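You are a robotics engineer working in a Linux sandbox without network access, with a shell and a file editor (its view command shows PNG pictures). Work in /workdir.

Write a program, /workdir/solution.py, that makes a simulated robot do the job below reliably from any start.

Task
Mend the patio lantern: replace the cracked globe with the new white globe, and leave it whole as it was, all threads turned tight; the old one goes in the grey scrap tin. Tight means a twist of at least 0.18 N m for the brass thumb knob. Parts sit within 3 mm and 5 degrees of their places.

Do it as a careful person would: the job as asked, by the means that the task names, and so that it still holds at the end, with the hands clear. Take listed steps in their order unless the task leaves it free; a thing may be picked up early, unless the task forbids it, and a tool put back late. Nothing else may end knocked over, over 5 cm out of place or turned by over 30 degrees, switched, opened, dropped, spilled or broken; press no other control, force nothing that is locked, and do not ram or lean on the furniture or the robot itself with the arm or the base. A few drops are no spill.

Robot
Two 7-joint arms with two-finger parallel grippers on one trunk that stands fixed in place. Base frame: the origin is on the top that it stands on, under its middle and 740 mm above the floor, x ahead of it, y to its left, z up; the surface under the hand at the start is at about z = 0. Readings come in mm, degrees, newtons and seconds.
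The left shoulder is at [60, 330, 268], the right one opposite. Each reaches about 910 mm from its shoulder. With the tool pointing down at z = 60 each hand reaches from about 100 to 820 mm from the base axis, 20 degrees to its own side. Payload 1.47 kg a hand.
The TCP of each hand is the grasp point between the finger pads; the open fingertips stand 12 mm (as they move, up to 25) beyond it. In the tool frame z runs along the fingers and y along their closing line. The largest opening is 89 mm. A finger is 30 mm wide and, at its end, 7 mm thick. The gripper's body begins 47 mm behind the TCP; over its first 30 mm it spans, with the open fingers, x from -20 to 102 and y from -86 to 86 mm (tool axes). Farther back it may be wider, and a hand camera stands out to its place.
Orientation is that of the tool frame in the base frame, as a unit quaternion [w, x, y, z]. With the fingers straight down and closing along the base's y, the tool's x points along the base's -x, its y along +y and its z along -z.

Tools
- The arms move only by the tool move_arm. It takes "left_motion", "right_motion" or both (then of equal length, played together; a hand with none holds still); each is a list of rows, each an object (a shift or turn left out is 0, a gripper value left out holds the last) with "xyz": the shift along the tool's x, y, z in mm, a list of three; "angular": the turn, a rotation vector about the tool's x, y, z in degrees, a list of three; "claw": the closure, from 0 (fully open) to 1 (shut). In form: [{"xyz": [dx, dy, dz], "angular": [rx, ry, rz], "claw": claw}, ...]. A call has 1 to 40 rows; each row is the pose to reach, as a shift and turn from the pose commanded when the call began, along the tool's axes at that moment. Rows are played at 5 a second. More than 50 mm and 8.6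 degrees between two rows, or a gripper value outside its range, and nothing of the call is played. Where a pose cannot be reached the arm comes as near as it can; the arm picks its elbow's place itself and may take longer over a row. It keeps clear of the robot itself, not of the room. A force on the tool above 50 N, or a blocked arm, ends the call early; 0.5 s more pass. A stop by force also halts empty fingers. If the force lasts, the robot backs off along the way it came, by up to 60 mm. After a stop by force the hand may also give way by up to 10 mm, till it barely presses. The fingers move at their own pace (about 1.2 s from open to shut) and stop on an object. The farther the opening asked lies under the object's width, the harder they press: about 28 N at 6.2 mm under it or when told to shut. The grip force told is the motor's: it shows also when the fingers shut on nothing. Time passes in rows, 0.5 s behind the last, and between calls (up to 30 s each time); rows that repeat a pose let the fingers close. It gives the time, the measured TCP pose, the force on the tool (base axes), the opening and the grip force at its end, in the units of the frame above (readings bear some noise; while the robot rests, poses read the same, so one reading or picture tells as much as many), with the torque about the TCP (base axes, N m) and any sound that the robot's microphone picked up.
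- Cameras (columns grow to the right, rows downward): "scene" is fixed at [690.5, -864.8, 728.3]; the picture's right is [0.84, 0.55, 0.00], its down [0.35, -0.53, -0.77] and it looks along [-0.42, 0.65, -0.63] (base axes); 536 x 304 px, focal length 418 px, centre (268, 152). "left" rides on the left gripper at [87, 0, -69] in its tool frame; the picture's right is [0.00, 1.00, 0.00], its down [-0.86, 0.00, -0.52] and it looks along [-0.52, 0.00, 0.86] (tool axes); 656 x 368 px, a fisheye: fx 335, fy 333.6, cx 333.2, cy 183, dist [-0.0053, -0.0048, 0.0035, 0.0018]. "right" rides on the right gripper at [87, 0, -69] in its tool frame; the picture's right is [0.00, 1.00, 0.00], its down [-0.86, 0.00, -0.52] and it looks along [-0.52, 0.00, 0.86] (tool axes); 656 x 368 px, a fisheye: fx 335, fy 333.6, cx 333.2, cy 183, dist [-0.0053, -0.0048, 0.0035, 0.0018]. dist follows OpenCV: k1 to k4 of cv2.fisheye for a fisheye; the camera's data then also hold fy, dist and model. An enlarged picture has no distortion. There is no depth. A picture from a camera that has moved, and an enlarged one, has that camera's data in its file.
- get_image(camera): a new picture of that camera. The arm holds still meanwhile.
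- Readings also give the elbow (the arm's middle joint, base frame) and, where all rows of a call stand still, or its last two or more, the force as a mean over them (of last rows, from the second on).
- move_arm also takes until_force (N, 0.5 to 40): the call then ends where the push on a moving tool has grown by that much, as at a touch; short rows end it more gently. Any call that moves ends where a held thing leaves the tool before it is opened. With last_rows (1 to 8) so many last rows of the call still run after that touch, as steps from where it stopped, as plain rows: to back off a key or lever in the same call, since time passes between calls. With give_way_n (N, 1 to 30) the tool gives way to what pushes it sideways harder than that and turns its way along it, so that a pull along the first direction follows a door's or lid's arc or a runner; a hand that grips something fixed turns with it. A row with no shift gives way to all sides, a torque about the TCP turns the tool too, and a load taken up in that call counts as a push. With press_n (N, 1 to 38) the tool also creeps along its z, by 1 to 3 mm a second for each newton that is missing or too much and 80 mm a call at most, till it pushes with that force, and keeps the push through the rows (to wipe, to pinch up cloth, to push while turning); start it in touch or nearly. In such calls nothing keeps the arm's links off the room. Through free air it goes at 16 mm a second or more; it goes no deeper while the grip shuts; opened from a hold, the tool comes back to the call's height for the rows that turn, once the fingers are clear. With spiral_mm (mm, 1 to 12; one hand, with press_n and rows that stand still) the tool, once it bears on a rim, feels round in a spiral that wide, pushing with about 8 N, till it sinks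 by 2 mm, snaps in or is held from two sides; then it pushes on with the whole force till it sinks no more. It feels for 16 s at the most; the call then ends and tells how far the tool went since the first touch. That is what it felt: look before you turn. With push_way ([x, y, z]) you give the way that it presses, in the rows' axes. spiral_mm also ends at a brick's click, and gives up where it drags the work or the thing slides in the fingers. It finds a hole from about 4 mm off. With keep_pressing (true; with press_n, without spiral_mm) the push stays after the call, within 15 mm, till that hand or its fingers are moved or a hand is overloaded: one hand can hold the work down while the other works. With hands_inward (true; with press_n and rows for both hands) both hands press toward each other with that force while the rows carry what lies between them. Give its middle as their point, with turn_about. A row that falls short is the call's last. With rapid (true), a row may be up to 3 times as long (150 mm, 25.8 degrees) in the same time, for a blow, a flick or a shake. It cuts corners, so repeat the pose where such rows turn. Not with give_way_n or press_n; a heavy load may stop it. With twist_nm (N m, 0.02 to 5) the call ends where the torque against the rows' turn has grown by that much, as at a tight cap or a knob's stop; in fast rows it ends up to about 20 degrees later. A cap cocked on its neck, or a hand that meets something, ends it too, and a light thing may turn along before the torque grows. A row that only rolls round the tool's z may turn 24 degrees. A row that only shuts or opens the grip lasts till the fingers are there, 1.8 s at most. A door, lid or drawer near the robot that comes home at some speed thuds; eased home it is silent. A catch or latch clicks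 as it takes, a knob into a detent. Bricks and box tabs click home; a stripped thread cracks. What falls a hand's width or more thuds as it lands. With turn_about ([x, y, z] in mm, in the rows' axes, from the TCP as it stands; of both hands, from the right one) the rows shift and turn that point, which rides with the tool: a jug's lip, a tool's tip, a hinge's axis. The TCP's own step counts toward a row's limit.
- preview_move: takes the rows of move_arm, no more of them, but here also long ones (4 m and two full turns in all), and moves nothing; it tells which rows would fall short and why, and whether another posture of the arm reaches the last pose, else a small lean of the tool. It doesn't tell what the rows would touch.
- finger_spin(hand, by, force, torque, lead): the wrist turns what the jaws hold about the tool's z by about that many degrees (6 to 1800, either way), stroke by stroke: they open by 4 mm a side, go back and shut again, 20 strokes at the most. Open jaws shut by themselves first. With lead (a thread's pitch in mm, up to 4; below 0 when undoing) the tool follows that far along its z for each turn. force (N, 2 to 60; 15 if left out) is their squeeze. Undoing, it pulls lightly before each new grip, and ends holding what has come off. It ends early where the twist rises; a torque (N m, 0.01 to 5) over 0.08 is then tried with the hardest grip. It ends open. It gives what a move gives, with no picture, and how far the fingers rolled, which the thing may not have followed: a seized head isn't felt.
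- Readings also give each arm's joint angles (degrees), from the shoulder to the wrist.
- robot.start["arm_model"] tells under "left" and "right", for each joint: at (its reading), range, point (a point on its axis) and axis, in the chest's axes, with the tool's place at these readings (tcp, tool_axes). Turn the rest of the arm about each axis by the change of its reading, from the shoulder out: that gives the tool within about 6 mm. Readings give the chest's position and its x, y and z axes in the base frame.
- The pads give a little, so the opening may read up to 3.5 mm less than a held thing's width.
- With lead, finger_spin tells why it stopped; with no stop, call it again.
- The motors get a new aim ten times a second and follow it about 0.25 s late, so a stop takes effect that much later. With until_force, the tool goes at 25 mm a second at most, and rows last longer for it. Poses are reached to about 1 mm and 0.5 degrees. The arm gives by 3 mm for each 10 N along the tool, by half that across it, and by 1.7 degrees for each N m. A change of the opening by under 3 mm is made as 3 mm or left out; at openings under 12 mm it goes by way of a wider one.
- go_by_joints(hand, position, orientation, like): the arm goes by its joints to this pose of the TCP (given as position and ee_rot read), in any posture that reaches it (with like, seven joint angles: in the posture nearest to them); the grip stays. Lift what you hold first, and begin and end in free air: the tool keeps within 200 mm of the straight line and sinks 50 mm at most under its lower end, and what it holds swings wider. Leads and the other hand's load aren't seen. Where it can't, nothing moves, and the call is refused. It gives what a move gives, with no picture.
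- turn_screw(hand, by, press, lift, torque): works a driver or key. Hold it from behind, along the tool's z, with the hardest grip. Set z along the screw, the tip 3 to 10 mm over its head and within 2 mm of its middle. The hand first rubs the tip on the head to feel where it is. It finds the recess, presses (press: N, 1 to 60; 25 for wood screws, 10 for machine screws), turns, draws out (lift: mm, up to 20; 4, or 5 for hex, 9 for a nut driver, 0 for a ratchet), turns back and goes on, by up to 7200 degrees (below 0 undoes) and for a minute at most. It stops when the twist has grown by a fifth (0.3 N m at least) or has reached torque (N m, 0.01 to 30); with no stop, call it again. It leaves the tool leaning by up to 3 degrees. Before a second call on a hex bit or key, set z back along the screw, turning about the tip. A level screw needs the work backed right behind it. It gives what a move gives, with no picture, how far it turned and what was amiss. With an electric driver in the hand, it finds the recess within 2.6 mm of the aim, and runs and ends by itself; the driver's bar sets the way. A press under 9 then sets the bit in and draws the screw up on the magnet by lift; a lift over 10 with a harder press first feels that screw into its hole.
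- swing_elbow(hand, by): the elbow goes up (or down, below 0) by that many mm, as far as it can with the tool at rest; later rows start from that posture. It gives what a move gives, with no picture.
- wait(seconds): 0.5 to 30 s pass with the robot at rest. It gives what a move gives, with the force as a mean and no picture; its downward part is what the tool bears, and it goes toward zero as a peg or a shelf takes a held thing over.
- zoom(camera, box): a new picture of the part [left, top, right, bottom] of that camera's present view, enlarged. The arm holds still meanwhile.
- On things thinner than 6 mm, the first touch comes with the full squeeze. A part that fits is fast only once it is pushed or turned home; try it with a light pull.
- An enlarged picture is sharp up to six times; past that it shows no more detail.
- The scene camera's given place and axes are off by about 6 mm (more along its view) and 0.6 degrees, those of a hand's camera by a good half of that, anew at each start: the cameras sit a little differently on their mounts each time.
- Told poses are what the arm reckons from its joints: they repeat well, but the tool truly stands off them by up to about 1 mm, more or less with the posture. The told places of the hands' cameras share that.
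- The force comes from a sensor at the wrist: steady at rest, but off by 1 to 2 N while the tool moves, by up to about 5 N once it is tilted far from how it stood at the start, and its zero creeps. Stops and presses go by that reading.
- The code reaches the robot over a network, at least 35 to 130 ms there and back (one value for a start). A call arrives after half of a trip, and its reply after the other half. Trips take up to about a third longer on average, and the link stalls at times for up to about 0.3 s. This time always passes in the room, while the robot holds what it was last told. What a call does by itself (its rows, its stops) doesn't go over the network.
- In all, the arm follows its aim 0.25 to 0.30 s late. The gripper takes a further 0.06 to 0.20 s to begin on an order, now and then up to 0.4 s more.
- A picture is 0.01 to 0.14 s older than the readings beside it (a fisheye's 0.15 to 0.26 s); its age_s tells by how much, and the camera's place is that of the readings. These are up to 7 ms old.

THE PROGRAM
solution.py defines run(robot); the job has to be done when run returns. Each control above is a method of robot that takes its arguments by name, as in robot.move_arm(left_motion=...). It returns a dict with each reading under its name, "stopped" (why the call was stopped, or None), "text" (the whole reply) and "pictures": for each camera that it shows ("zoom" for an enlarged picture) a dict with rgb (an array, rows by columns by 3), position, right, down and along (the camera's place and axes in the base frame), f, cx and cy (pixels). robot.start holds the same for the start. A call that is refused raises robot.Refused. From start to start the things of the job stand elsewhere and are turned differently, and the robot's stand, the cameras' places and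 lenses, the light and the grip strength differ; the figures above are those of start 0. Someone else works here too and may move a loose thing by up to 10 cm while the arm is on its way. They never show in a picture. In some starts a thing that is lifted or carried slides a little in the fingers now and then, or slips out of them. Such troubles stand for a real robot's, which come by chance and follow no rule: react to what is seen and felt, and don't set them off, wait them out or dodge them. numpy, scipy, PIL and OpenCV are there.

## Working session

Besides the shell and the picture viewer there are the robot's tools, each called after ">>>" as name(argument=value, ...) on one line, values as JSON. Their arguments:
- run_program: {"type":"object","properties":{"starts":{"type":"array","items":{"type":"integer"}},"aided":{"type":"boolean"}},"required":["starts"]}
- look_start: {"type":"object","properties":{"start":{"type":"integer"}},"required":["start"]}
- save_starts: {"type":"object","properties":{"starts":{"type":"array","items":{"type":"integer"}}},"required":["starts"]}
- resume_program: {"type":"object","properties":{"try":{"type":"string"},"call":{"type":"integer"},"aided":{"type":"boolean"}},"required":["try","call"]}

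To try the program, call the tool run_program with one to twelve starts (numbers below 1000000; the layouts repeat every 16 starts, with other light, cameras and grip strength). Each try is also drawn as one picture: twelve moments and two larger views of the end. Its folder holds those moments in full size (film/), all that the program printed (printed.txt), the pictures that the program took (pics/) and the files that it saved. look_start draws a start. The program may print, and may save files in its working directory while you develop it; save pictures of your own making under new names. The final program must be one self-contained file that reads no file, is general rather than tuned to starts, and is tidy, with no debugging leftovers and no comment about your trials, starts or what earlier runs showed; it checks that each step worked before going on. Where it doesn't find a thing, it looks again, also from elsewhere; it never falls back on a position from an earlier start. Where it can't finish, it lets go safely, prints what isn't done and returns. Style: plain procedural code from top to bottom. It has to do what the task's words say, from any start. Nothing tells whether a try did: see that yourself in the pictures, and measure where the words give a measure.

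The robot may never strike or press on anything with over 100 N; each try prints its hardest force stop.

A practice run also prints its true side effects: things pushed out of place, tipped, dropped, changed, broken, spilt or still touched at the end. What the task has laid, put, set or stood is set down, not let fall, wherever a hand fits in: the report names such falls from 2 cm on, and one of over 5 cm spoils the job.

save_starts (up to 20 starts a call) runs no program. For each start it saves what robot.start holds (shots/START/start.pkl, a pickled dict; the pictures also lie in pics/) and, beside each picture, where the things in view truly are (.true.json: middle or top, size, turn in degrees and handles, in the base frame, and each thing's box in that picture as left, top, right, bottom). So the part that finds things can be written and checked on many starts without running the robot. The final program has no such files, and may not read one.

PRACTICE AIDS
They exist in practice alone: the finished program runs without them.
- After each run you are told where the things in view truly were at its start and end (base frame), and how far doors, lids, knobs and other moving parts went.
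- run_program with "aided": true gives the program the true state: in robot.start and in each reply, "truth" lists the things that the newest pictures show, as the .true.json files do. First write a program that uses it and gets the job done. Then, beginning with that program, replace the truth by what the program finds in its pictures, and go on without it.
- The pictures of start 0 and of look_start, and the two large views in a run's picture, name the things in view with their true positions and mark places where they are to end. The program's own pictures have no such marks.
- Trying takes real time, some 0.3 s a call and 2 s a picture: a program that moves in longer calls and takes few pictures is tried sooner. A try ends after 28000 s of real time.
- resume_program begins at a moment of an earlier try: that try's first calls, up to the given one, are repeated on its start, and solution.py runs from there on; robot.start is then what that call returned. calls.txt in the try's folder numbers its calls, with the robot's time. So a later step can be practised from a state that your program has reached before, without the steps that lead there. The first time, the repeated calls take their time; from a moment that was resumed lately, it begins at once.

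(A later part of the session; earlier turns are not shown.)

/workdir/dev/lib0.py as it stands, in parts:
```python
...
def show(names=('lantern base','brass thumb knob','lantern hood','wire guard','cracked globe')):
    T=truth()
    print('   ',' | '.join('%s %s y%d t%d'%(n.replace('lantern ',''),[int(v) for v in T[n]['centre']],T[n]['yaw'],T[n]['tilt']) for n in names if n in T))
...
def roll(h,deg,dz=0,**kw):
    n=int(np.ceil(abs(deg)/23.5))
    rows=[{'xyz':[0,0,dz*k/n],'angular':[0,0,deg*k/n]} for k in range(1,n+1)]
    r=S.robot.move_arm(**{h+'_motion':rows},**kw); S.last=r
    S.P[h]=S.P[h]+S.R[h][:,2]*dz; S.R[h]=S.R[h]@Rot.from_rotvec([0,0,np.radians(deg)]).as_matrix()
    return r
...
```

```bash
cd /workdir; cat > dev/calls.py <<'EOF'
import pickle,sys,numpy as np
from scipy.spatial.transform import Rotation as Rot
L=pickle.load(open(sys.argv[1]+'/calls.pkl','rb')); a,b=float(sys.argv[2]),float(sys.argv[3])
for c in L:
    r=c['r']
    if not a<=r['t']<=b: continue
    T={t['name']:t for t in r.get('truth',[])}; h='right'
    q=r[h+'_ee_rot']; R=Rot.from_quat([q[1],q[2],q[3],q[0]]).as_matrix()
    print(r['t'],len(c['args'].get(h+'_motion',[])),c['args'].get('press_n',''),r[h+'_position'],'yaw%.0f'%np.degrees(np.arctan2(R[1,0],R[0,0])),r[h+'_wrist_force'],r[h+'_wrist_torque'][2],r[h+'_opening'],[(int(T[n]['yaw']),int(T[n]['centre'][2])) for n in ('lantern base','lantern hood','brass thumb knob') if n in T])
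EOF
python3 dev/calls.py runs/012_start0 13 45; echo; python3 dev/calls.py runs/012_start32 14 36; echo;  python3 dev/calls.py runs/012_start0 266 273
```

```text
13.6 10  [411.1, -463.0, 214.6] yaw-154 [0.1, 0.2, 0.0] 0.01 60.0 [(-177, 74), (-177, 131), (-177, 151)]
15.4 6  [410.7, -462.8, 170.0] yaw-154 [0.0, 0.0, 0.0] 0.0 44.9 [(-177, 74), (-177, 131), (-177, 151)]
16.9 1  [410.9, -463.1, 170.3] yaw-154 [0.5, -1.1, 0.1] -0.04 26.9 [(-177, 74), (-177, 131), (-177, 151)]
18.2 4 20 [411.7, -463.4, 170.4] yaw-154 [-8.5, 2.0, 20.6] 0.02 26.9 [(-177, 74), (-177, 131), (-177, 151)]
20.0 6 20 [413.1, -465.9, 170.2] yaw-118 [-5.8, -2.9, 19.8] -0.04 26.9 [(-171, 74), (-171, 131), (-142, 151)]
21.4 4 1 [412.7, -464.3, 170.5] yaw-118 [1.9, -3.7, 0.6] -0.02 26.9 [(-171, 74), (-171, 132), (-142, 152)]
24.0 10  [411.7, -461.1, 171.1] yaw111 [0.6, 3.1, 2.7] -0.01 26.9 [(-155, 74), (-155, 132), (87, 152)]
26.1 1  [411.6, -459.9, 171.0] yaw111 [-0.1, -0.1, -0.1] 0.0 36.3 [(-155, 74), (-155, 131), (87, 152)]
29.2 12  [411.0, -462.5, 169.7] yaw-153 [0.0, 0.0, 0.0] 0.0 36.3 [(-155, 74), (-155, 131), (87, 152)]
30.6 1  [410.7, -461.6, 170.1] yaw-153 [-1.3, 2.0, 1.0] 0.0 26.5 [(-155, 75), (-155, 132), (87, 153)]
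33.8 12  [410.0, -462.8, 170.9] yaw111 [-3.3, 0.9, 1.0] -0.04 26.5 [(-138, 74), (-138, 132), (-9, 153)]
35.0 1  [410.9, -462.6, 170.6] yaw110 [0.1, -0.1, 0.0] 0.0 36.3 [(-138, 74), (-138, 131), (-8, 153)]
38.0 12  [411.4, -462.8, 171.1] yaw-153 [0.3, 0.0, 0.2] 0.02 36.3 [(-138, 74), (-138, 131), (-8, 153)]
39.2 1  [410.8, -462.5, 170.3] yaw-153 [-0.3, 0.2, 0.5] -0.02 26.9 [(-138, 74), (-138, 131), (-8, 153)]
42.2 12  [411.4, -463.2, 172.3] yaw111 [1.4, -2.0, 0.1] -0.02 26.9 [(-132, 75), (-132, 132), (-104, 154)]
43.2 1  [411.1, -462.3, 172.1] yaw110 [0.1, 0.1, 0.2] 0.0 36.8 [(-132, 74), (-132, 131), (-102, 154)]

15.5 6  [410.6, -462.2, 169.8] yaw-155 [0.5, 0.0, 0.0] -0.01 44.9 [(-177, 74), (-177, 131), (-177, 151)]
17.1 1  [410.8, -462.6, 170.0] yaw-155 [1.0, -1.9, 0.6] -0.01 26.9 [(-177, 74), (-177, 131), (-177, 151)]
18.5 4 20 [411.4, -462.9, 170.0] yaw-155 [-7.7, 1.8, 20.5] 0.0 26.9 [(-177, 74), (-177, 131), (-177, 151)]
20.3 6 20 [411.7, -463.0, 169.9] yaw-119 [-7.9, 2.1, 20.9] -0.04 26.9 [(-176, 74), (-176, 131), (-143, 151)]
21.7 4 1 [410.7, -463.0, 169.9] yaw-119 [1.8, -2.8, 0.0] -0.03 26.9 [(-176, 74), (-176, 131), (-142, 151)]
24.3 10  [412.0, -461.6, 171.2] yaw109 [2.3, 0.7, -0.1] -0.02 26.9 [(-168, 74), (-168, 132), (85, 152)]
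25.3 1  [410.3, -462.4, 170.1] yaw108 [0.3, 0.2, 0.3] 0.0 36.3 [(-168, 74), (-168, 131), (85, 152)]
28.5 12  [411.2, -462.3, 170.4] yaw-155 [0.2, 0.0, 0.1] -0.01 36.3 [(-168, 74), (-168, 131), (85, 152)]
29.9 1  [411.1, -461.9, 170.5] yaw-155 [-0.5, 2.4, 0.4] 0.0 26.5 [(-168, 74), (-168, 131), (85, 152)]
33.1 12  [410.7, -462.4, 173.1] yaw108 [-1.4, 2.6, 3.2] -0.01 26.5 [(-160, 75), (-160, 133), (-11, 154)]
35.2 1  [410.4, -462.0, 173.0] yaw108 [0.3, 0.2, 0.0] 0.0 36.3 [(-160, 74), (-159, 131), (-7, 153)]

266.5 6  [535.2, -401.1, 28.5] yaw-8 [-0.4, 0.2, -0.1] 0.01 50.8 [(-78, 74), (-78, 131), (107, 10)]
267.9 1  [535.2, -401.2, 28.6] yaw-8 [-0.6, -0.1, 0.2] 0.0 26.5 [(-78, 74), (-78, 131), (107, 10)]
268.9 2  [534.6, -400.7, 36.4] yaw-8 [-0.5, -0.2, -0.5] 0.0 26.5 [(-78, 74), (-78, 131), (107, 17)]
271.9 15  [534.7, -401.0, 177.6] yaw-8 [-0.5, 0.0, 0.2] 0.01 0.0 [(-78, 74), (-78, 131), (109, 10)]
```

```bash
mkdir -p /workdir/src; cd /workdir; cat > src/a_head.py <<'EOF'
"""Mend the patio lantern: unscrew the knob, lay hood and guard aside, put the cracked
globe in the scrap tin, stack the white globe, guard and hood again and tighten the knob.

Lengths are in mm, angles in degrees, forces in N, all in the robot's base frame.
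"""
from types import SimpleNamespace

import cv2
import numpy as np
from scipy.spatial.transform import Rotation

EOF
cat > src/b_shapes.py <<'EOF'
# ---------------------------------------------------------------- the things

# Half sections (radius, height over the part's foot) of the turned parts, as closed outlines.
SECTIONS = {
    "base": [[(0, 0), (46, 0), (48, 2), (48, 30), (38, 44), (18.5, 44), (15, 50), (8.5, 50),
              (8.5, 118), (7.5, 119), (4, 119), (4, 147), (3, 148), (0, 148)]],
    "globe": [[(19, 0), (22, 0), (22, 70), (19, 70)]],
    "guard": [[(23.5, 0), (28, 0), (28, 3), (23.5, 3)],
              [(27, 59), (29, 59), (29, 75), (18, 75), (18, 73), (27, 73)]],
    "hood": [[(4.6, 0), (44, 0), (44, 1.5), (16, 9), (16, 20), (15, 21), (4.6, 21)]],
    "knob": [[(0, 0), (13.5, 0), (13.5, 13), (12.5, 15), (7, 18), (0, 19)]],
}
EOF
cat > src/c_geom.py <<'EOF'

# ---------------------------------------------------------------- geometry


def turn(vector):
    """Rotation matrix of a rotation vector in degrees."""
    return Rotation.from_rotvec(np.asarray(vector, float), degrees=True).as_matrix()


def from_quat(q):
    return Rotation.from_quat([q[1], q[2], q[3], q[0]]).as_matrix()


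def to_quat(rot):
    x, y, z, w = Rotation.from_matrix(rot).as_quat()
    return [float(w), float(x), float(y), float(z)]


def unit(v):
    return v / (np.linalg.norm(v, axis=-1, keepdims=True) + 1e-12)


def wrap(angle):
    return (angle + 180.0) % 360.0 - 180.0


def heading(v):
    return np.degrees(np.arctan2(v[..., 1], v[..., 0]))


def level(angle):
    """Horizontal unit vector(s) with that heading."""
    a = np.radians(angle)
    return np.stack([np.cos(a), np.sin(a), 0.0 * a], -1)


def frame_of(axis):
    """A rotation matrix whose z column is the given axis."""
    x = unit(np.cross([0.0, 1.0, 0.0] if abs(axis[1]) < 0.8 else [1.0, 0.0, 0.0], axis))
    return np.column_stack([x, np.cross(axis, x), axis])


def tip_reach(opening):
    """How far the fingertips stand beyond the TCP."""
    return float(np.interp(opening, [0, 13, 27, 45, 58, 71, 89], [24.1, 24.9, 24.8, 23.3, 21.4, 18.2, 12]))
EOF
cat > src/d_fit.py <<'EOF'

# ---------------------------------------------------------------- fitting outlines to pictures
# A body is (shape, foot, axis): the name of its section, the middle of its foot and its axis.


def project(view, points):
    """Pixels of points; those behind the camera get a place outside the picture."""
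    v = (points - view.at) @ view.axes
    if view.dist is None:
        scale = 1.0 / np.maximum(v[..., 2], 1e-3)
    else:
        r = np.hypot(v[..., 0], v[..., 1]) + 1e-9
        t = np.arctan2(r, v[..., 2])
        scale = t * np.polyval([*view.dist[::-1], 1.0], t * t) / r
    pixels = v[..., :2] * scale[..., None] * view.focal + view.centre
    return np.where(v[..., 2:] > 1.0, pixels, -1e4)


def in_picture(view, pixels, margin=2):
    rows, cols = view.tone.shape[:2]
    return ((pixels >= margin) & (pixels < [cols - margin, rows - margin])).all(-1)


def sample(image, pixels):
    """Image values at an array of pixels of any shape."""
    flat = pixels.reshape(-1, 2).astype(np.float32)
    padded = np.resize(flat, (len(flat) // 1024 + 1, 1024, 2))
    values = cv2.remap(image, padded, None, cv2.INTER_LINEAR, borderMode=cv2.BORDER_REPLICATE)
    return values.reshape(-1, *image.shape[2:])[:len(flat)].reshape(pixels.shape[:-1] + image.shape[2:])


def solid_of(shape, cache={}):
    """The section as a raster with cells of a quarter millimetre."""
    if shape not in cache:
        raster = np.zeros((620, 210), np.uint8)
        for loop in SECTIONS[shape]:
            cv2.fillPoly(raster, [np.round(np.array(loop) * 4 + [0, 4]).astype(np.int32)], 1)
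        cache[shape] = raster.astype(bool)
    return cache[shape]


def hidden(view, points, bodies):
    """Which points are covered by one of the bodies or by the fingers of the camera's hand."""
    way = view.at - points
    rays = points[:, None] + unit(way)[:, None] * np.arange(1.0, 150.0, 1.0)[:, None]
    covered = np.zeros(len(points), bool)
    for shape, foot, axis in bodies:
        z = (rays - foot) @ axis
        r = np.sqrt(np.maximum(((rays - foot) ** 2).sum(-1) - z * z, 0.0))
        cells = np.clip(np.round(z * 4 + 4).astype(int), 0, 619), np.minimum(np.round(r * 4).astype(int), 209)
        covered |= solid_of(shape)[cells].any(1)
    if view.hand:
        rays = (view.at - unit(way)[:, None] * np.arange(40.0, 145.0, 2.0)[:, None] - view.tcp) @ view.rot
        back, out = tip_reach(view.opening) + 2 - rays[..., 2], abs(rays[..., 1]) - view.opening / 2
        inside = (back > 0) & (abs(rays[..., 0]) < 18) & (out > -1.5) & (out < 10 + 0.6 * back)
        covered |= (inside & (np.arange(40.0, 145.0, 2.0) < np.linalg.norm(way, axis=1)[:, None])).any(1)
    return covered


def outline(view, body, others=(), spacing=2.5):
    """Points and tangents, in the body's own frame, of the edges that the view should show."""
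    shape, foot, axis = body
    frame = frame_of(axis)
    eye = (view.at - foot) @ frame
    points, tangents, normals = [], [], []
    for loop in map(np.array, SECTIONS[shape]):
        sides = np.roll(loop, -1, 0) - loop
        outward = unit(sides[:, ::-1] * [1.0, -1.0])
        for k, (r, z) in enumerate(loop):
            nr, nz = unit(outward[k] + outward[k - 1])
            if r > 0 and (r, z) not in SMOOTH.get(shape, ()):
                out = level(np.linspace(0, 360, int(2 * np.pi * r / spacing) + 12, endpoint=False))
                points.append(out * r + [0, 0, z])
                tangents.append(np.cross([0, 0, 1.0], out))
                normals.append(out * nr + [0, 0, nz])
            nr, nz = outward[k]
            count = int(np.hypot(*sides[k]) / spacing)
            cosine = (nr * r + nz * z - nz * eye[2]) / (nr * np.hypot(*eye[:2]) + 1e-9)
            if nr > 0.5 and count and abs(cosine) < 1:
                rz = loop[k] + np.outer((np.arange(count) + 0.5) / count, sides[k])
                for sign in (-1, 1):
                    out = level(heading(eye) + sign * np.degrees(np.arccos(cosine)))
                    points.append(np.outer(rz[:, 0], out) + np.outer(rz[:, 1], [0, 0, 1]))
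                    tangents.append(np.tile(unit(out * sides[k, 0] + [0, 0, sides[k, 1]]), (count, 1)))
                    normals.append(np.tile(out * nr + [0, 0, nz], (count, 1)))
    points, tangents, normals = map(np.vstack, (points, tangents, normals))
    keep = ~hidden(view, foot + (points + 0.5 * normals) @ frame.T, [body, *others])
    return points[keep], tangents[keep]


def edge_normals(view, points, tangents):
    """Pixels of edge points and the edges' normals in the picture."""
    pixels = project(view, points)
    along = unit(project(view, points + 0.2 * tangents) - pixels)
    return pixels, along[..., ::-1] * [1.0, -1.0]


def nearest_edges(view, pixels, normals, reach):
    """Offset along each normal to the clearest edge within reach pixels, and its contrast."""
    steps = np.arange(-np.ceil(reach) - 1, np.ceil(reach) + 1.1, 0.5)
    line = pixels[:, None] + normals[:, None] * steps[:, None]
    along = normals[:, None, ::-1] * [1.5, -1.5]
    tones = sum(sample(view.tone, line + k * along) for k in (-1, 0, 1)) / 3
    contrast = np.linalg.norm(tones[:, 2:] - tones[:, :-2], axis=-1)
    before, peak, after = contrast[:, :-2], contrast[:, 1:-1], contrast[:, 2:]
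    steps = steps[2:-2]
    merit = np.where((peak >= before) & (peak >= after), np.sqrt(peak) * np.exp(-(steps / reach) ** 2), 0.0)
    pick = np.arange(len(pixels)), merit.argmax(1)
    shift = 0.25 * (after[pick] - before[pick]) / (2 * peak[pick] - before[pick] - after[pick] + 1e-9)
    found = (merit[pick] > 0) & in_picture(view, pixels, 4)
    return steps[pick[1]] + np.clip(shift, -0.25, 0.25), np.where(found, peak[pick], 0.0)
EOF
cat > dev/vis.py <<'EOF'
import pickle,glob,sys,os
def load(*parts):
    g={}
    for p in parts: exec(compile(open(f'/workdir/src/{p}.py').read(),p,'exec'),g)
    return g
NAMES={'lantern base':'base','new white globe':'globe','cracked globe':'globe','wire guard':'guard','lantern hood':'hood','brass thumb knob':'knob'}
EOF
cat > dev/t1.py <<'EOF'
import sys; sys.path.insert(0,'dev')
from vis import *
G=load('a_head','b_shapes','c_geom','d_fit'); G.setdefault('SMOOTH',{'knob':[(7,18)]}); globals().update(G)
def mk(z):
    v=SimpleNamespace(at=np.array(z['position']),axes=np.array([z['right'],z['down'],z['along']]).T,dist=z.get('dist'),focal=np.array([z['f'],z.get('fy',z['f'])]),centre=np.array([z['cx'],z['cy']]),rgb=z['rgb'],hand='right' if 'tcp' in z else None)
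    v.tone=cv2.GaussianBlur(np.log(z['rgb'].astype(np.float32)+20),(0,0),1.0)
    if v.hand: v.tcp=np.array(z['tcp']); v.rot=from_quat(z['q']); v.opening=z['opening']
    return v
def bodies_of(z):
    return {n:(NAMES[n],np.array([*t['centre'][:2],{141:141.5}.get(t['foot_top_z'][0],t['foot_top_z'][0])],float),np.array([0,0,1.])) for n,t in z['truth'].items() if n in NAMES}
def draw(v,B,s=1):
    im=cv2.resize(v.rgb[:,:,::-1],None,fx=s,fy=s,interpolation=cv2.INTER_CUBIC)
    for b in B:
        p,t=outline(v,b,[o for o in B if o is not b])
        for u in project(v,b[1]+p@frame_of(b[2]).T):
            if abs(u).max()<3000: cv2.circle(im,tuple(int(x) for x in np.round(((u+.5)*s-.5)*8)),8,(255,0,255),-1,cv2.LINE_AA,3)
    return im
if __name__=='__main__':
    print([os.path.basename(f) for f in sorted(glob.glob('runs/012_start0/*.pkl'))])
    ims=[]
    for f in ['00_calib','01_calib','05_hover_globec','08_hover_guardw','10_hover_hoodl','12_hover_knobb']:
        z=pickle.load(open(f'runs/012_start0/{f}.pkl','rb')); ims.append(draw(mk(z),list(bodies_of(z).values())))
    cv2.imwrite('dev/m.png',np.vstack([np.hstack(ims[:3]),np.hstack(ims[3:])]))
EOF
python3 dev/t1.py
```

```text
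['00_calib.pkl', '01_calib.pkl', '02_calib.pkl', '03_hover_hoodl.pkl', '04_hover_guardw.pkl', '05_hover_globec.pkl', '06_hover_globen.pkl', '07_over_globen.pkl', '08_hover_guardw.pkl', '09_over_guardw.pkl', '10_hover_hoodl.pkl', '11_over_hoodl.pkl', '12_hover_knobb.pkl', 'calls.pkl']
```

View /workdir/dev/m.png

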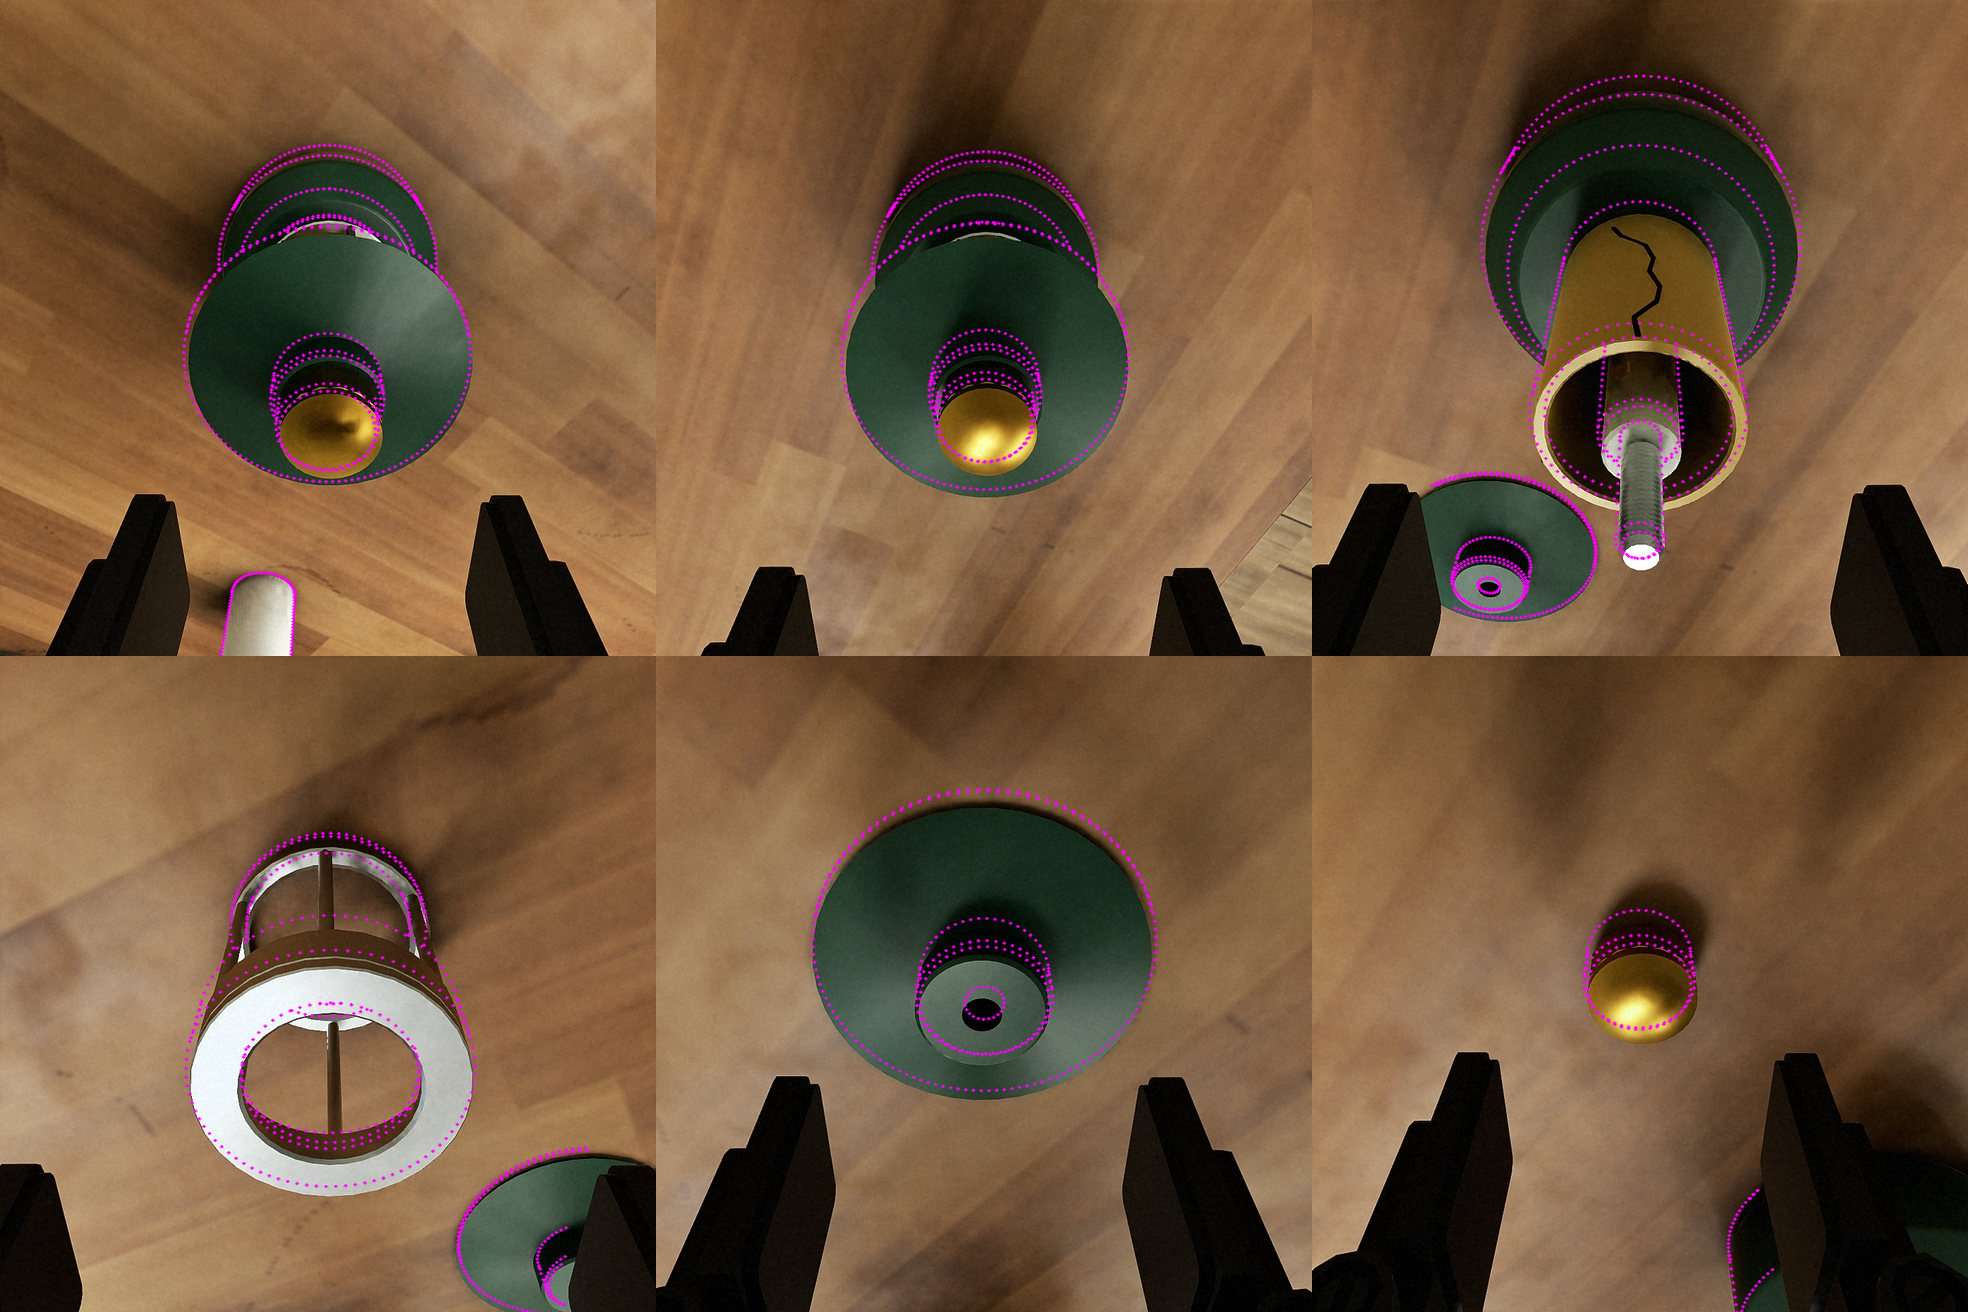

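```bash
cd /workdir; cat >> src/d_fit.py <<'EOF'


def pixel_scale(view, point):
    """Pixels per millimetre at a point."""
    return view.focal[0] / np.linalg.norm(point - view.at)


def remount(view, change):
    """Shift (first three) and turn (last three, radians) a hand camera in its tool frame."""
    view.at = view.at + view.rot @ change[:3]
    view.axes = Rotation.from_rotvec(view.rot @ change[3:]).as_matrix() @ view.axes


def fit_bodies(views, bodies, slack, others=(), mount_slack=None, reaches=(2.5, 1.6, 1.0, 0.6, 0.45, 0.45)):
    """Move the bodies till their outlines lie on the pictures' edges.

    slack is how far each may plausibly be off: (sideways mm, upward mm, lean degrees).
    With mount_slack (mm, degrees) the camera's place on the hand is fitted too.
    Returns the bodies, the share of each outline that has an edge, and the camera's change.
    """
    bodies = list(bodies)
    spread = [[s[0], s[0], s[1], np.radians(s[2]), np.radians(s[2])] for s in slack]
    mm, degrees = mount_slack or (1e-6, 1e-6)
    prior = 1.0 / np.concatenate([*spread, [mm] * 3, [np.radians(degrees)] * 3]) ** 2
    total = np.zeros(len(prior))
    for round_, reach in enumerate(reaches):
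        if round_ in (0, 2):
            edges = [[outline(v, b, [*others, *(o for o in bodies if o is not b)], 1.5) for b in bodies] for v in views]
        normal, pull = np.diag(prior), -prior * total
        hits, seen = np.zeros(len(bodies)), np.zeros(len(bodies))
        for view, view_edges in zip(views, edges):
            for k, ((_, foot, axis), (local, tangents)) in enumerate(zip(bodies, view_edges)):
                frame = frame_of(axis)
                points = foot + local @ frame.T
                pixels, normals = edge_normals(view, points, tangents @ frame.T)
                inside = in_picture(view, pixels, 4)
                if inside.sum() < 5:
                    continue
                points, pixels, normals = points[inside], pixels[inside], normals[inside]
                scale = pixel_scale(view, points.mean(0))
                window = max(reach * scale, 1.5)
                offset, contrast = nearest_edges(view, pixels, normals, window)
                slope = np.stack([((project(view, points + 0.1 * e) - pixels) * normals).sum(1) * 10 for e in np.eye(3)], 1)
                jacobian = np.zeros((len(points), len(prior)))
                jacobian[:, 5 * k:5 * k + 3] = slope
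                jacobian[:, 5 * k + 3:5 * k + 5] = np.cross(points - foot, slope) @ frame[:, :2]
                if mount_slack:
                    jacobian[:, -6:] = -np.hstack([slope @ view.rot, np.cross(points - view.at, slope) @ view.rot])
                weight = np.minimum(contrast / CLEAR_EDGE, 1.0) ** 2 / (1 + (2 * offset / window) ** 2) ** 2
                weight = weight / (0.5 * window) ** 2
                normal += jacobian.T @ (jacobian * weight[:, None])
                pull += jacobian.T @ (offset * weight)
                hits[k] += ((contrast > 0.4 * CLEAR_EDGE) & (abs(offset) < max(0.4 * scale, 1.0))).sum()
                seen[k] += len(points)
        step = np.linalg.solve(normal, pull)
        total += step
        for k, (shape, foot, axis) in enumerate(bodies):
            lean = frame_of(axis)[:, :2] @ step[5 * k + 3:5 * k + 5]
            bodies[k] = shape, foot + step[5 * k:5 * k + 3], unit(axis + np.cross(lean, axis))
        if mount_slack:
            for view in views:
                remount(view, step[-6:])
    return bodies, hits / np.maximum(seen, 30), total[-6:]
EOF
cat >> src/b_shapes.py <<'EOF'
SMOOTH = {"knob": [(7, 18)]}      # corners of a section that show no edge
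CLEAR_EDGE = 0.1                  # change of log brightness per pixel at a clear edge
EOF
cat > dev/t2.py <<'EOF'
exec(open('dev/t1.py').read().split("if __name__")[0])
np.set_printoptions(precision=2,suppress=True,linewidth=200)
LANT=['lantern base','wire guard','lantern hood','brass thumb knob']
def calib(d):
    Z=[pickle.load(open(f,'rb')) for f in sorted(glob.glob(d+'/0[012]_calib.pkl'))]
    V=[mk(z) for z in Z]; B=bodies_of(Z[0])
    b,q,m=fit_bodies(V,[B['lantern hood']],[(5,.1,.05)],[B[n] for n in LANT if 'hood' not in n],(3,.3),reaches=(6,5,3,2))
    b,q,m2=fit_bodies(V,[B[n] for n in LANT],[(5,.1,.05)]*4,[B['cracked globe']],(3,.3),reaches=(2,1.5,1,.6,.5,.5))
    m=m+m2
    print(d,'mount',m[:3],np.degrees(m[3:]),q,[x[1] for x in b])
    return m,V,b
def crop(v,B,c,size,out=640):
    u=project(v,np.array(c,float)); h=size/2*pixel_scale(v,np.array(c,float)); s=out/(2*h)
    w=SimpleNamespace(**vars(v)); M=np.array([[s,0,-(u[0]-h)*s],[0,s,-(u[1]-h)*s]])
    w.rgb=cv2.warpAffine(v.rgb,M,(out,out),flags=cv2.INTER_CUBIC); w.rgb=(255*(w.rgb/255.)**.65).astype(np.uint8); w.focal=v.focal*s; w.centre=v.centre*s+M[:,2]
    return draw(w,B)
if __name__=='__main__':
    for s in (32,16,0): m,V,b=calib(f'runs/012_start{s}')
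    ims=[]
    for f,names,c,size in [('runs/009_start0/h_base.pkl',['lantern base'],80,180),('runs/009_start0/g_base.pkl',['lantern base'],80,120),('runs/009_start0/i_guard.pkl',['wire guard'],50,90),('runs/009_start0/a_hood.pkl',['lantern hood'],10,100),('runs/012_start0/12_hover_knobb.pkl',['brass thumb knob'],10,45),('runs/009_start0/e_globe.pkl',['cracked globe'],55,90)]:
        z=pickle.load(open(f,'rb')); v=mk(z)
        if 'truth' in z: B=[bodies_of(z)[n] for n in names]
        else:
            v.rot=v.axes@np.array([[0,1,0],[-.8555,0,-.5178],[-.5178,0,.8555]])
            B=[(NAMES[n],np.array({'lantern base':[412,-465,0],'wire guard':[382,-218,0],'lantern hood':[412,-465,121],'cracked globe':[412,-464,44]}[n],float),np.array([0,0,1.])) for n in names]
        remount(v,m); b,q,_=fit_bodies([v],B,[(5,.3,.05)]); print(names,b[0][1]-B[0][1],q)
        ims.append(crop(v,b,b[0][1]+[0,0,c],size))
    cv2.imwrite('dev/m.png',np.vstack([np.hstack(ims[:3]),np.hstack(ims[3:])]))
EOF
time python3 dev/t2.py
```

```text
runs/012_start32 mount [1.26 1.6  2.2 ] [ 0.17 -0.07 -0.08] [0.54 0.47 0.91 0.48] [array([ 411.07, -463.09,   -0.05]), array([ 411.32, -463.33,   43.98]), array([ 410.72, -463.21,  121.12]), array([ 411.27, -462.84,  141.45])]
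runs/012_start16 mount [ 0.62 -0.32 -0.01] [-0.12  0.1  -0.01] [0.56 0.5  0.9  0.47] [array([ 411.09, -463.06,   -0.04]), array([ 411.18, -463.3 ,   43.97]), array([ 410.56, -463.2 ,  121.11]), array([ 411.25, -463.  ,  141.46])]
runs/012_start0 mount [ 2.35 -0.44 -1.16] [-0.04  0.19 -0.26] [0.58 0.67 0.9  0.58] [array([ 410.41, -463.25,   -0.02]), array([ 410.7 , -463.3 ,   43.97]), array([ 409.87, -463.45,  121.  ]), array([ 410.83, -463.29,  141.55])]
['lantern base'] [-0.11 -0.34  0.24] [0.51]
['lantern base'] [ 0.04  0.93 -0.02] [0.39]
['wire guard'] [-0.02  0.94  0.25] [0.66]
['lantern hood'] [-1.72  0.58 -0.15] [0.91]
['brass thumb knob'] [-0.57 -0.47 -0.02] [0.65]
['cracked globe'] [-1.42 -0.7   1.01] [0.95]
real	0m4.106s
user	0m3.894s
sys	0m0.209s
```

View /workdir/dev/m.png

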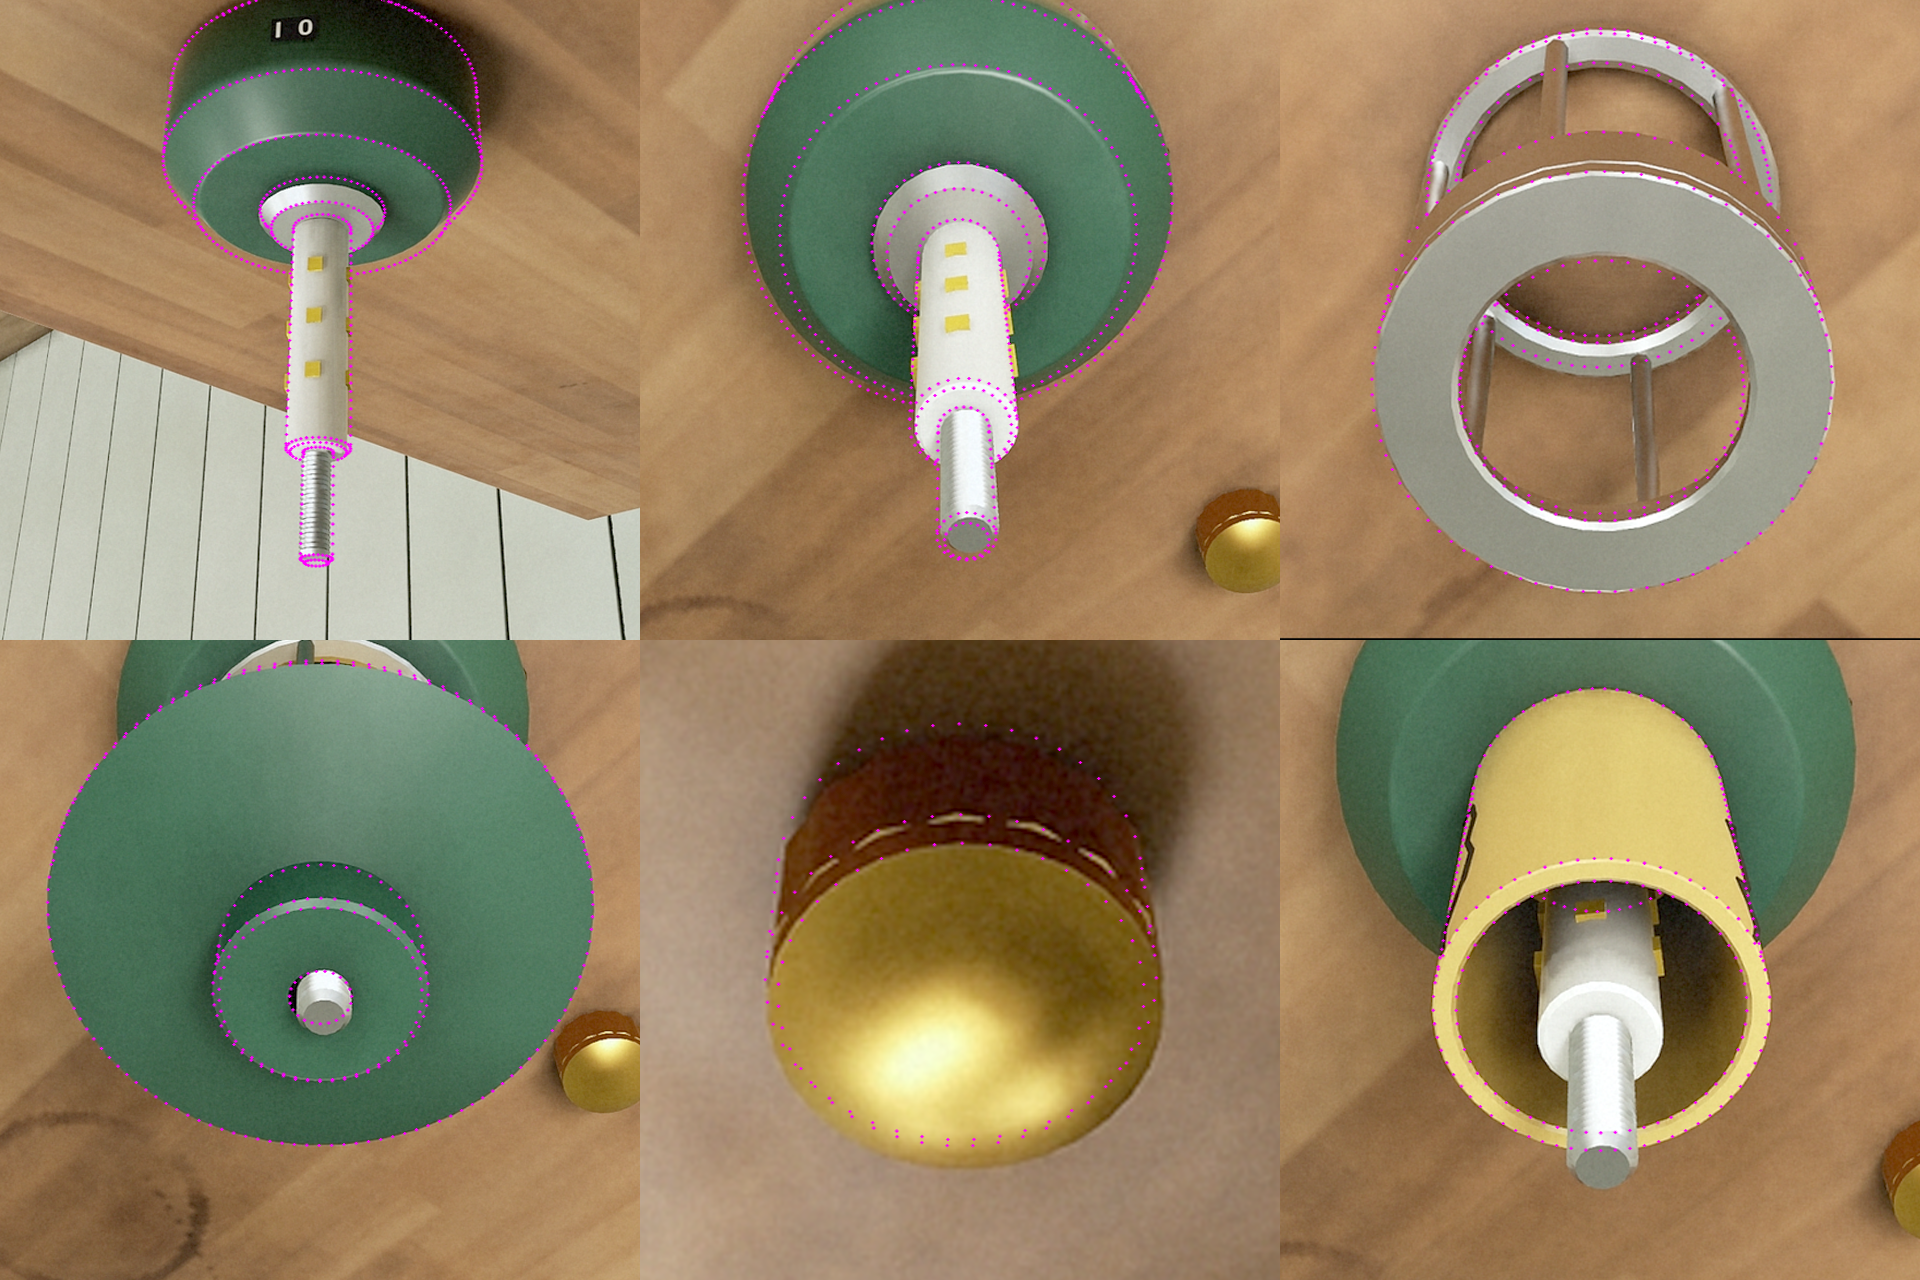

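```bash
cd /workdir; cat > dev/t3.py <<'EOF'
exec(open('dev/t2.py').read().split("if __name__")[0])
S=G['SECTIONS']
S['base']=[[(0,0),(46,0),(48,2),(48,30),(36,44),(18.5,44),(18.5,46),(14.5,50),(8,50),(8,120),(7.2,121),(3.9,121),(3.9,147),(2.8,148),(0,148)]]
S['globe']=[[(19.4,0),(22,0),(22,70),(19.4,70)]]
S['guard']=[[(23,0),(28,0),(28,4),(23,4)],[(25.5,59),(29,59),(29,74.5),(28.5,75),(18,75),(18,72),(25.5,72)]]
S['hood']=[[(4.4,0),(44,0),(44,1.5),(16,9),(16,20),(15,21),(4.4,21)]]
S['knob']=[[(0,0),(13.4,0),(13.4,12),(13,12.1),(13,15),(7,18),(0,19)]]
G['SMOOTH']={'knob':[(7,18),(13,12.1)]}
obs=[]
for s in (32,16,0):
    m,V,b=calib(f'runs/012_start{s}')
    for f in sorted(glob.glob(f'runs/012_start{s}/[01]*.pkl')):
        z=pickle.load(open(f,'rb')); v=mk(z); remount(v,m)
        if 'over_' in f and 'hover' not in f: continue
        B=[x for x in bodies_of(z).values() if np.linalg.norm(x[1]-v.at)<330 and in_picture(v,project(v,x[1]+[0,0,10]),30)]
        if B: obs.append([v,B])
U=np.array([0,0,1.])
for f,B in [('h_base',[('base',[412,-465,0])]),('g_base',[('base',[412,-465,0])]),('i_guard',[('guard',[382,-218,0])]),('a_hood',[('base',[412,-465,0]),('hood',[411,-465,121])]),('c_guard',[('base',[412,-465,0]),('guard',[412,-464,44]),('globe',[412,-464,44])]),('e_globe',[('base',[412,-465,0]),('globe',[412,-464,44])])]:
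    v=mk(pickle.load(open(f'runs/009_start0/{f}.pkl','rb'))); v.rot=v.axes@np.array([[0,1,0],[-.8555,0,-.5178],[-.5178,0,.8555]]); remount(v,m)
    obs.append([v,[(s,np.array(p,float),U) for s,p in B]])
z=json.load(open('runs/003_start0/pics/011_zoom.json')) if (json:=__import__('json')) else 0; z['rgb']=cv2.imread('runs/003_start0/pics/011_zoom.png')[:,:,::-1].copy()
v=mk(z); v.rot=v.axes@np.array([[0,1,0],[-.8555,0,-.5178],[-.5178,0,.8555]]); remount(v,m)
obs.append([v,[(s,np.array([411,-463,h],float),U) for s,h in (('base',0),('globe',44),('guard',44),('hood',121),('knob',141.5))]])
for it,reach in enumerate((1.2,0.9,0.6,0.5)):
    acc={}
    for o in obs:
        v,B=o; B,q,_=fit_bodies([v],B,[(3,.05,.05)]*len(B)); o[1]=B
        for b in B:
            p,t=outline(v,b,[x for x in B if x is not b],1.5); F=frame_of(b[2]); P=b[1]+p@F.T
            if not len(p): continue
            u,n=edge_normals(v,P,t@F.T); sc=pixel_scale(v,P.mean(0)); off,con=nearest_edges(v,u,n,max(1.5,reach*sc))
            rad=unit(p*[1,1,0])@F.T; J=np.stack([((project(v,P+.1*d)-u)*n).sum(1)*10 for d in (rad,b[2])],1)
            for li,loop in enumerate(S[b[0]]):
                for k,(r,zz) in enumerate(loop):
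                    s=(abs(np.hypot(p[:,0],p[:,1])-r)<1e-4)&(abs(p[:,2]-zz)<1e-4)&in_picture(v,u,5)
                    if s.any(): acc.setdefault((b[0],li,k),[]).append(np.column_stack([J[s],off[s],con[s],np.full(s.sum(),sc)]))
    for key,a in sorted(acc.items()):
        a=np.vstack(a); w=np.minimum(a[:,3]/.1,1)**2/(1+(2*a[:,2]/(reach*a[:,4]))**2)**2/a[:,4]**2
        d=np.linalg.solve(a[:,:2].T@(a[:,:2]*w[:,None])+np.eye(2)*3,a[:,:2].T@(a[:,2]*w))
        old=S[key[0]][key[1]][key[2]]; new=(old[0]+d[0],old[1]+d[1]); S[key[0]][key[1]][key[2]]=new
        if it==3: print(key,np.round(new,2),'n',len(a),'contrast %.3f'%np.median(a[:,3]),'hit %.2f'%np.mean((a[:,3]>.04)&(abs(a[:,2])<.4*a[:,4])))
    solid_of.__defaults__[0].clear()
EOF
time python3 dev/t3.py
```

```text
Traceback (most recent call last):
  File "/workdir/dev/t3.py", line 1, in <module>
    exec(open('dev/t2.py').read().split("if __name__")[0])
    ~~~~^^^^^^^^^^^^^^^^^^^^^^^^^^^^^^^^^^^^^^^^^^^^^^^^^^
  File "<string>", line 1
    exec(open('dev/t1.py').read().split("
                                        ^
SyntaxError: unterminated string literal (detected at line 1)

real	0m0.102s
user	0m0.042s
sys	0m0.012s
```

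```bash
cd /workdir; sed -i '1s/.*/exec(open("dev\/t2.py").read().split("\\nif __name__")[0])/' dev/t3.py; time python3 dev/t3.py
```

```text
runs/012_start32 mount [1.3  1.65 2.24] [ 0.17 -0.08 -0.07] [0.62 0.52 0.9  0.64] [array([ 410.99, -463.08,   -0.06]), array([ 411.24, -463.25,   44.  ]), array([ 410.72, -463.22,  121.11]), array([ 411.29, -463.4 ,  141.46])]
runs/012_start16 mount [ 0.64 -0.36  0.05] [-0.13  0.1  -0.01] [0.67 0.61 0.9  0.63] [array([ 411.01, -463.09,   -0.04]), array([ 411.09, -463.25,   43.99]), array([ 410.56, -463.2 ,  121.07]), array([ 411.04, -463.35,  141.48])]
runs/012_start0 mount [ 2.32 -0.43 -1.16] [-0.04  0.2  -0.26] [0.69 0.55 0.9  0.66] [array([ 410.38, -463.24,    0.01]), array([ 410.58, -463.46,   43.99]), array([ 409.87, -463.45,  120.96]), array([ 410.43, -463.45,  141.53])]
('base', 0, 1) [45.93  0.07] n 61 contrast 0.096 hit 0.51
('base', 0, 2) [47.95  2.68] n 1563 contrast 0.209 hit 0.77
('base', 0, 3) [47.99 28.54] n 2884 contrast 0.252 hit 0.93
('base', 0, 4) [35.7 43.7] n 1984 contrast 0.138 hit 0.70
('base', 0, 5) [18.35 43.97] n 86 contrast 0.069 hit 0.44
('base', 0, 6) [18.42 46.9 ] n 142 contrast 0.641 hit 0.99
('base', 0, 7) [14.99 51.  ] n 122 contrast 0.164 hit 0.84
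('base', 0, 8) [ 7.79 50.92] n 50 contrast 0.138 hit 0.86
('base', 0, 9) [  8.08 120.13] n 365 contrast 0.560 hit 0.90
('base', 0, 10) [  7.45 121.33] n 343 contrast 0.091 hit 0.62
('base', 0, 11) [  3.95 121.47] n 161 contrast 0.146 hit 0.84
('base', 0, 12) [  4.   146.69] n 383 contrast 0.148 hit 0.69
('base', 0, 13) [  3.01 148.09] n 336 contrast 0.439 hit 0.94
('globe', 0, 1) [22.24 -0.08] n 334 contrast 0.468 hit 0.94
('globe', 0, 2) [22.07 70.22] n 493 contrast 0.344 hit 0.99
('globe', 0, 3) [19.32 70.25] n 534 contrast 0.525 hit 0.90
('guard', 0, 0) [23.1  0. ] n 157 contrast 0.208 hit 0.62
('guard', 0, 1) [28.13  0.11] n 886 contrast 0.838 hit 0.79
('guard', 0, 2) [28.01  4.39] n 1030 contrast 0.470 hit 0.69
('guard', 0, 3) [23.18  4.14] n 498 contrast 0.437 hit 0.86
('guard', 1, 0) [24.77 58.44] n 60 contrast 0.450 hit 0.88
('guard', 1, 1) [29.02 58.69] n 439 contrast 0.219 hit 0.92
('guard', 1, 2) [28.92 75.  ] n 775 contrast 0.456 hit 0.99
('guard', 1, 3) [28.89 75.04] n 771 contrast 0.456 hit 1.00
('guard', 1, 4) [18.4  74.65] n 505 contrast 0.592 hit 0.98
('guard', 1, 5) [18.4  72.17] n 303 contrast 0.351 hit 0.83
('hood', 0, 1) [43.88  0.18] n 1184 contrast 0.317 hit 0.92
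('hood', 0, 2) [44.01  1.54] n 2990 contrast 0.310 hit 0.98
('hood', 0, 3) [16.03  7.86] n 622 contrast 0.211 hit 0.83
('hood', 0, 4) [16.04 19.77] n 920 contrast 0.271 hit 0.94
('hood', 0, 5) [15.02 20.96] n 832 contrast 0.333 hit 0.97
('hood', 0, 6) [ 4.63 21.12] n 88 contrast 0.843 hit 0.98
('knob', 0, 1) [13.37  0.06] n 112 contrast 0.091 hit 0.79
('knob', 0, 2) [13.62 12.13] n 392 contrast 0.314 hit 0.91
('knob', 0, 4) [13.47 15.75] n 722 contrast 0.361 hit 0.97
real	0m39.710s
user	0m33.391s
sys	0m1.938s
```

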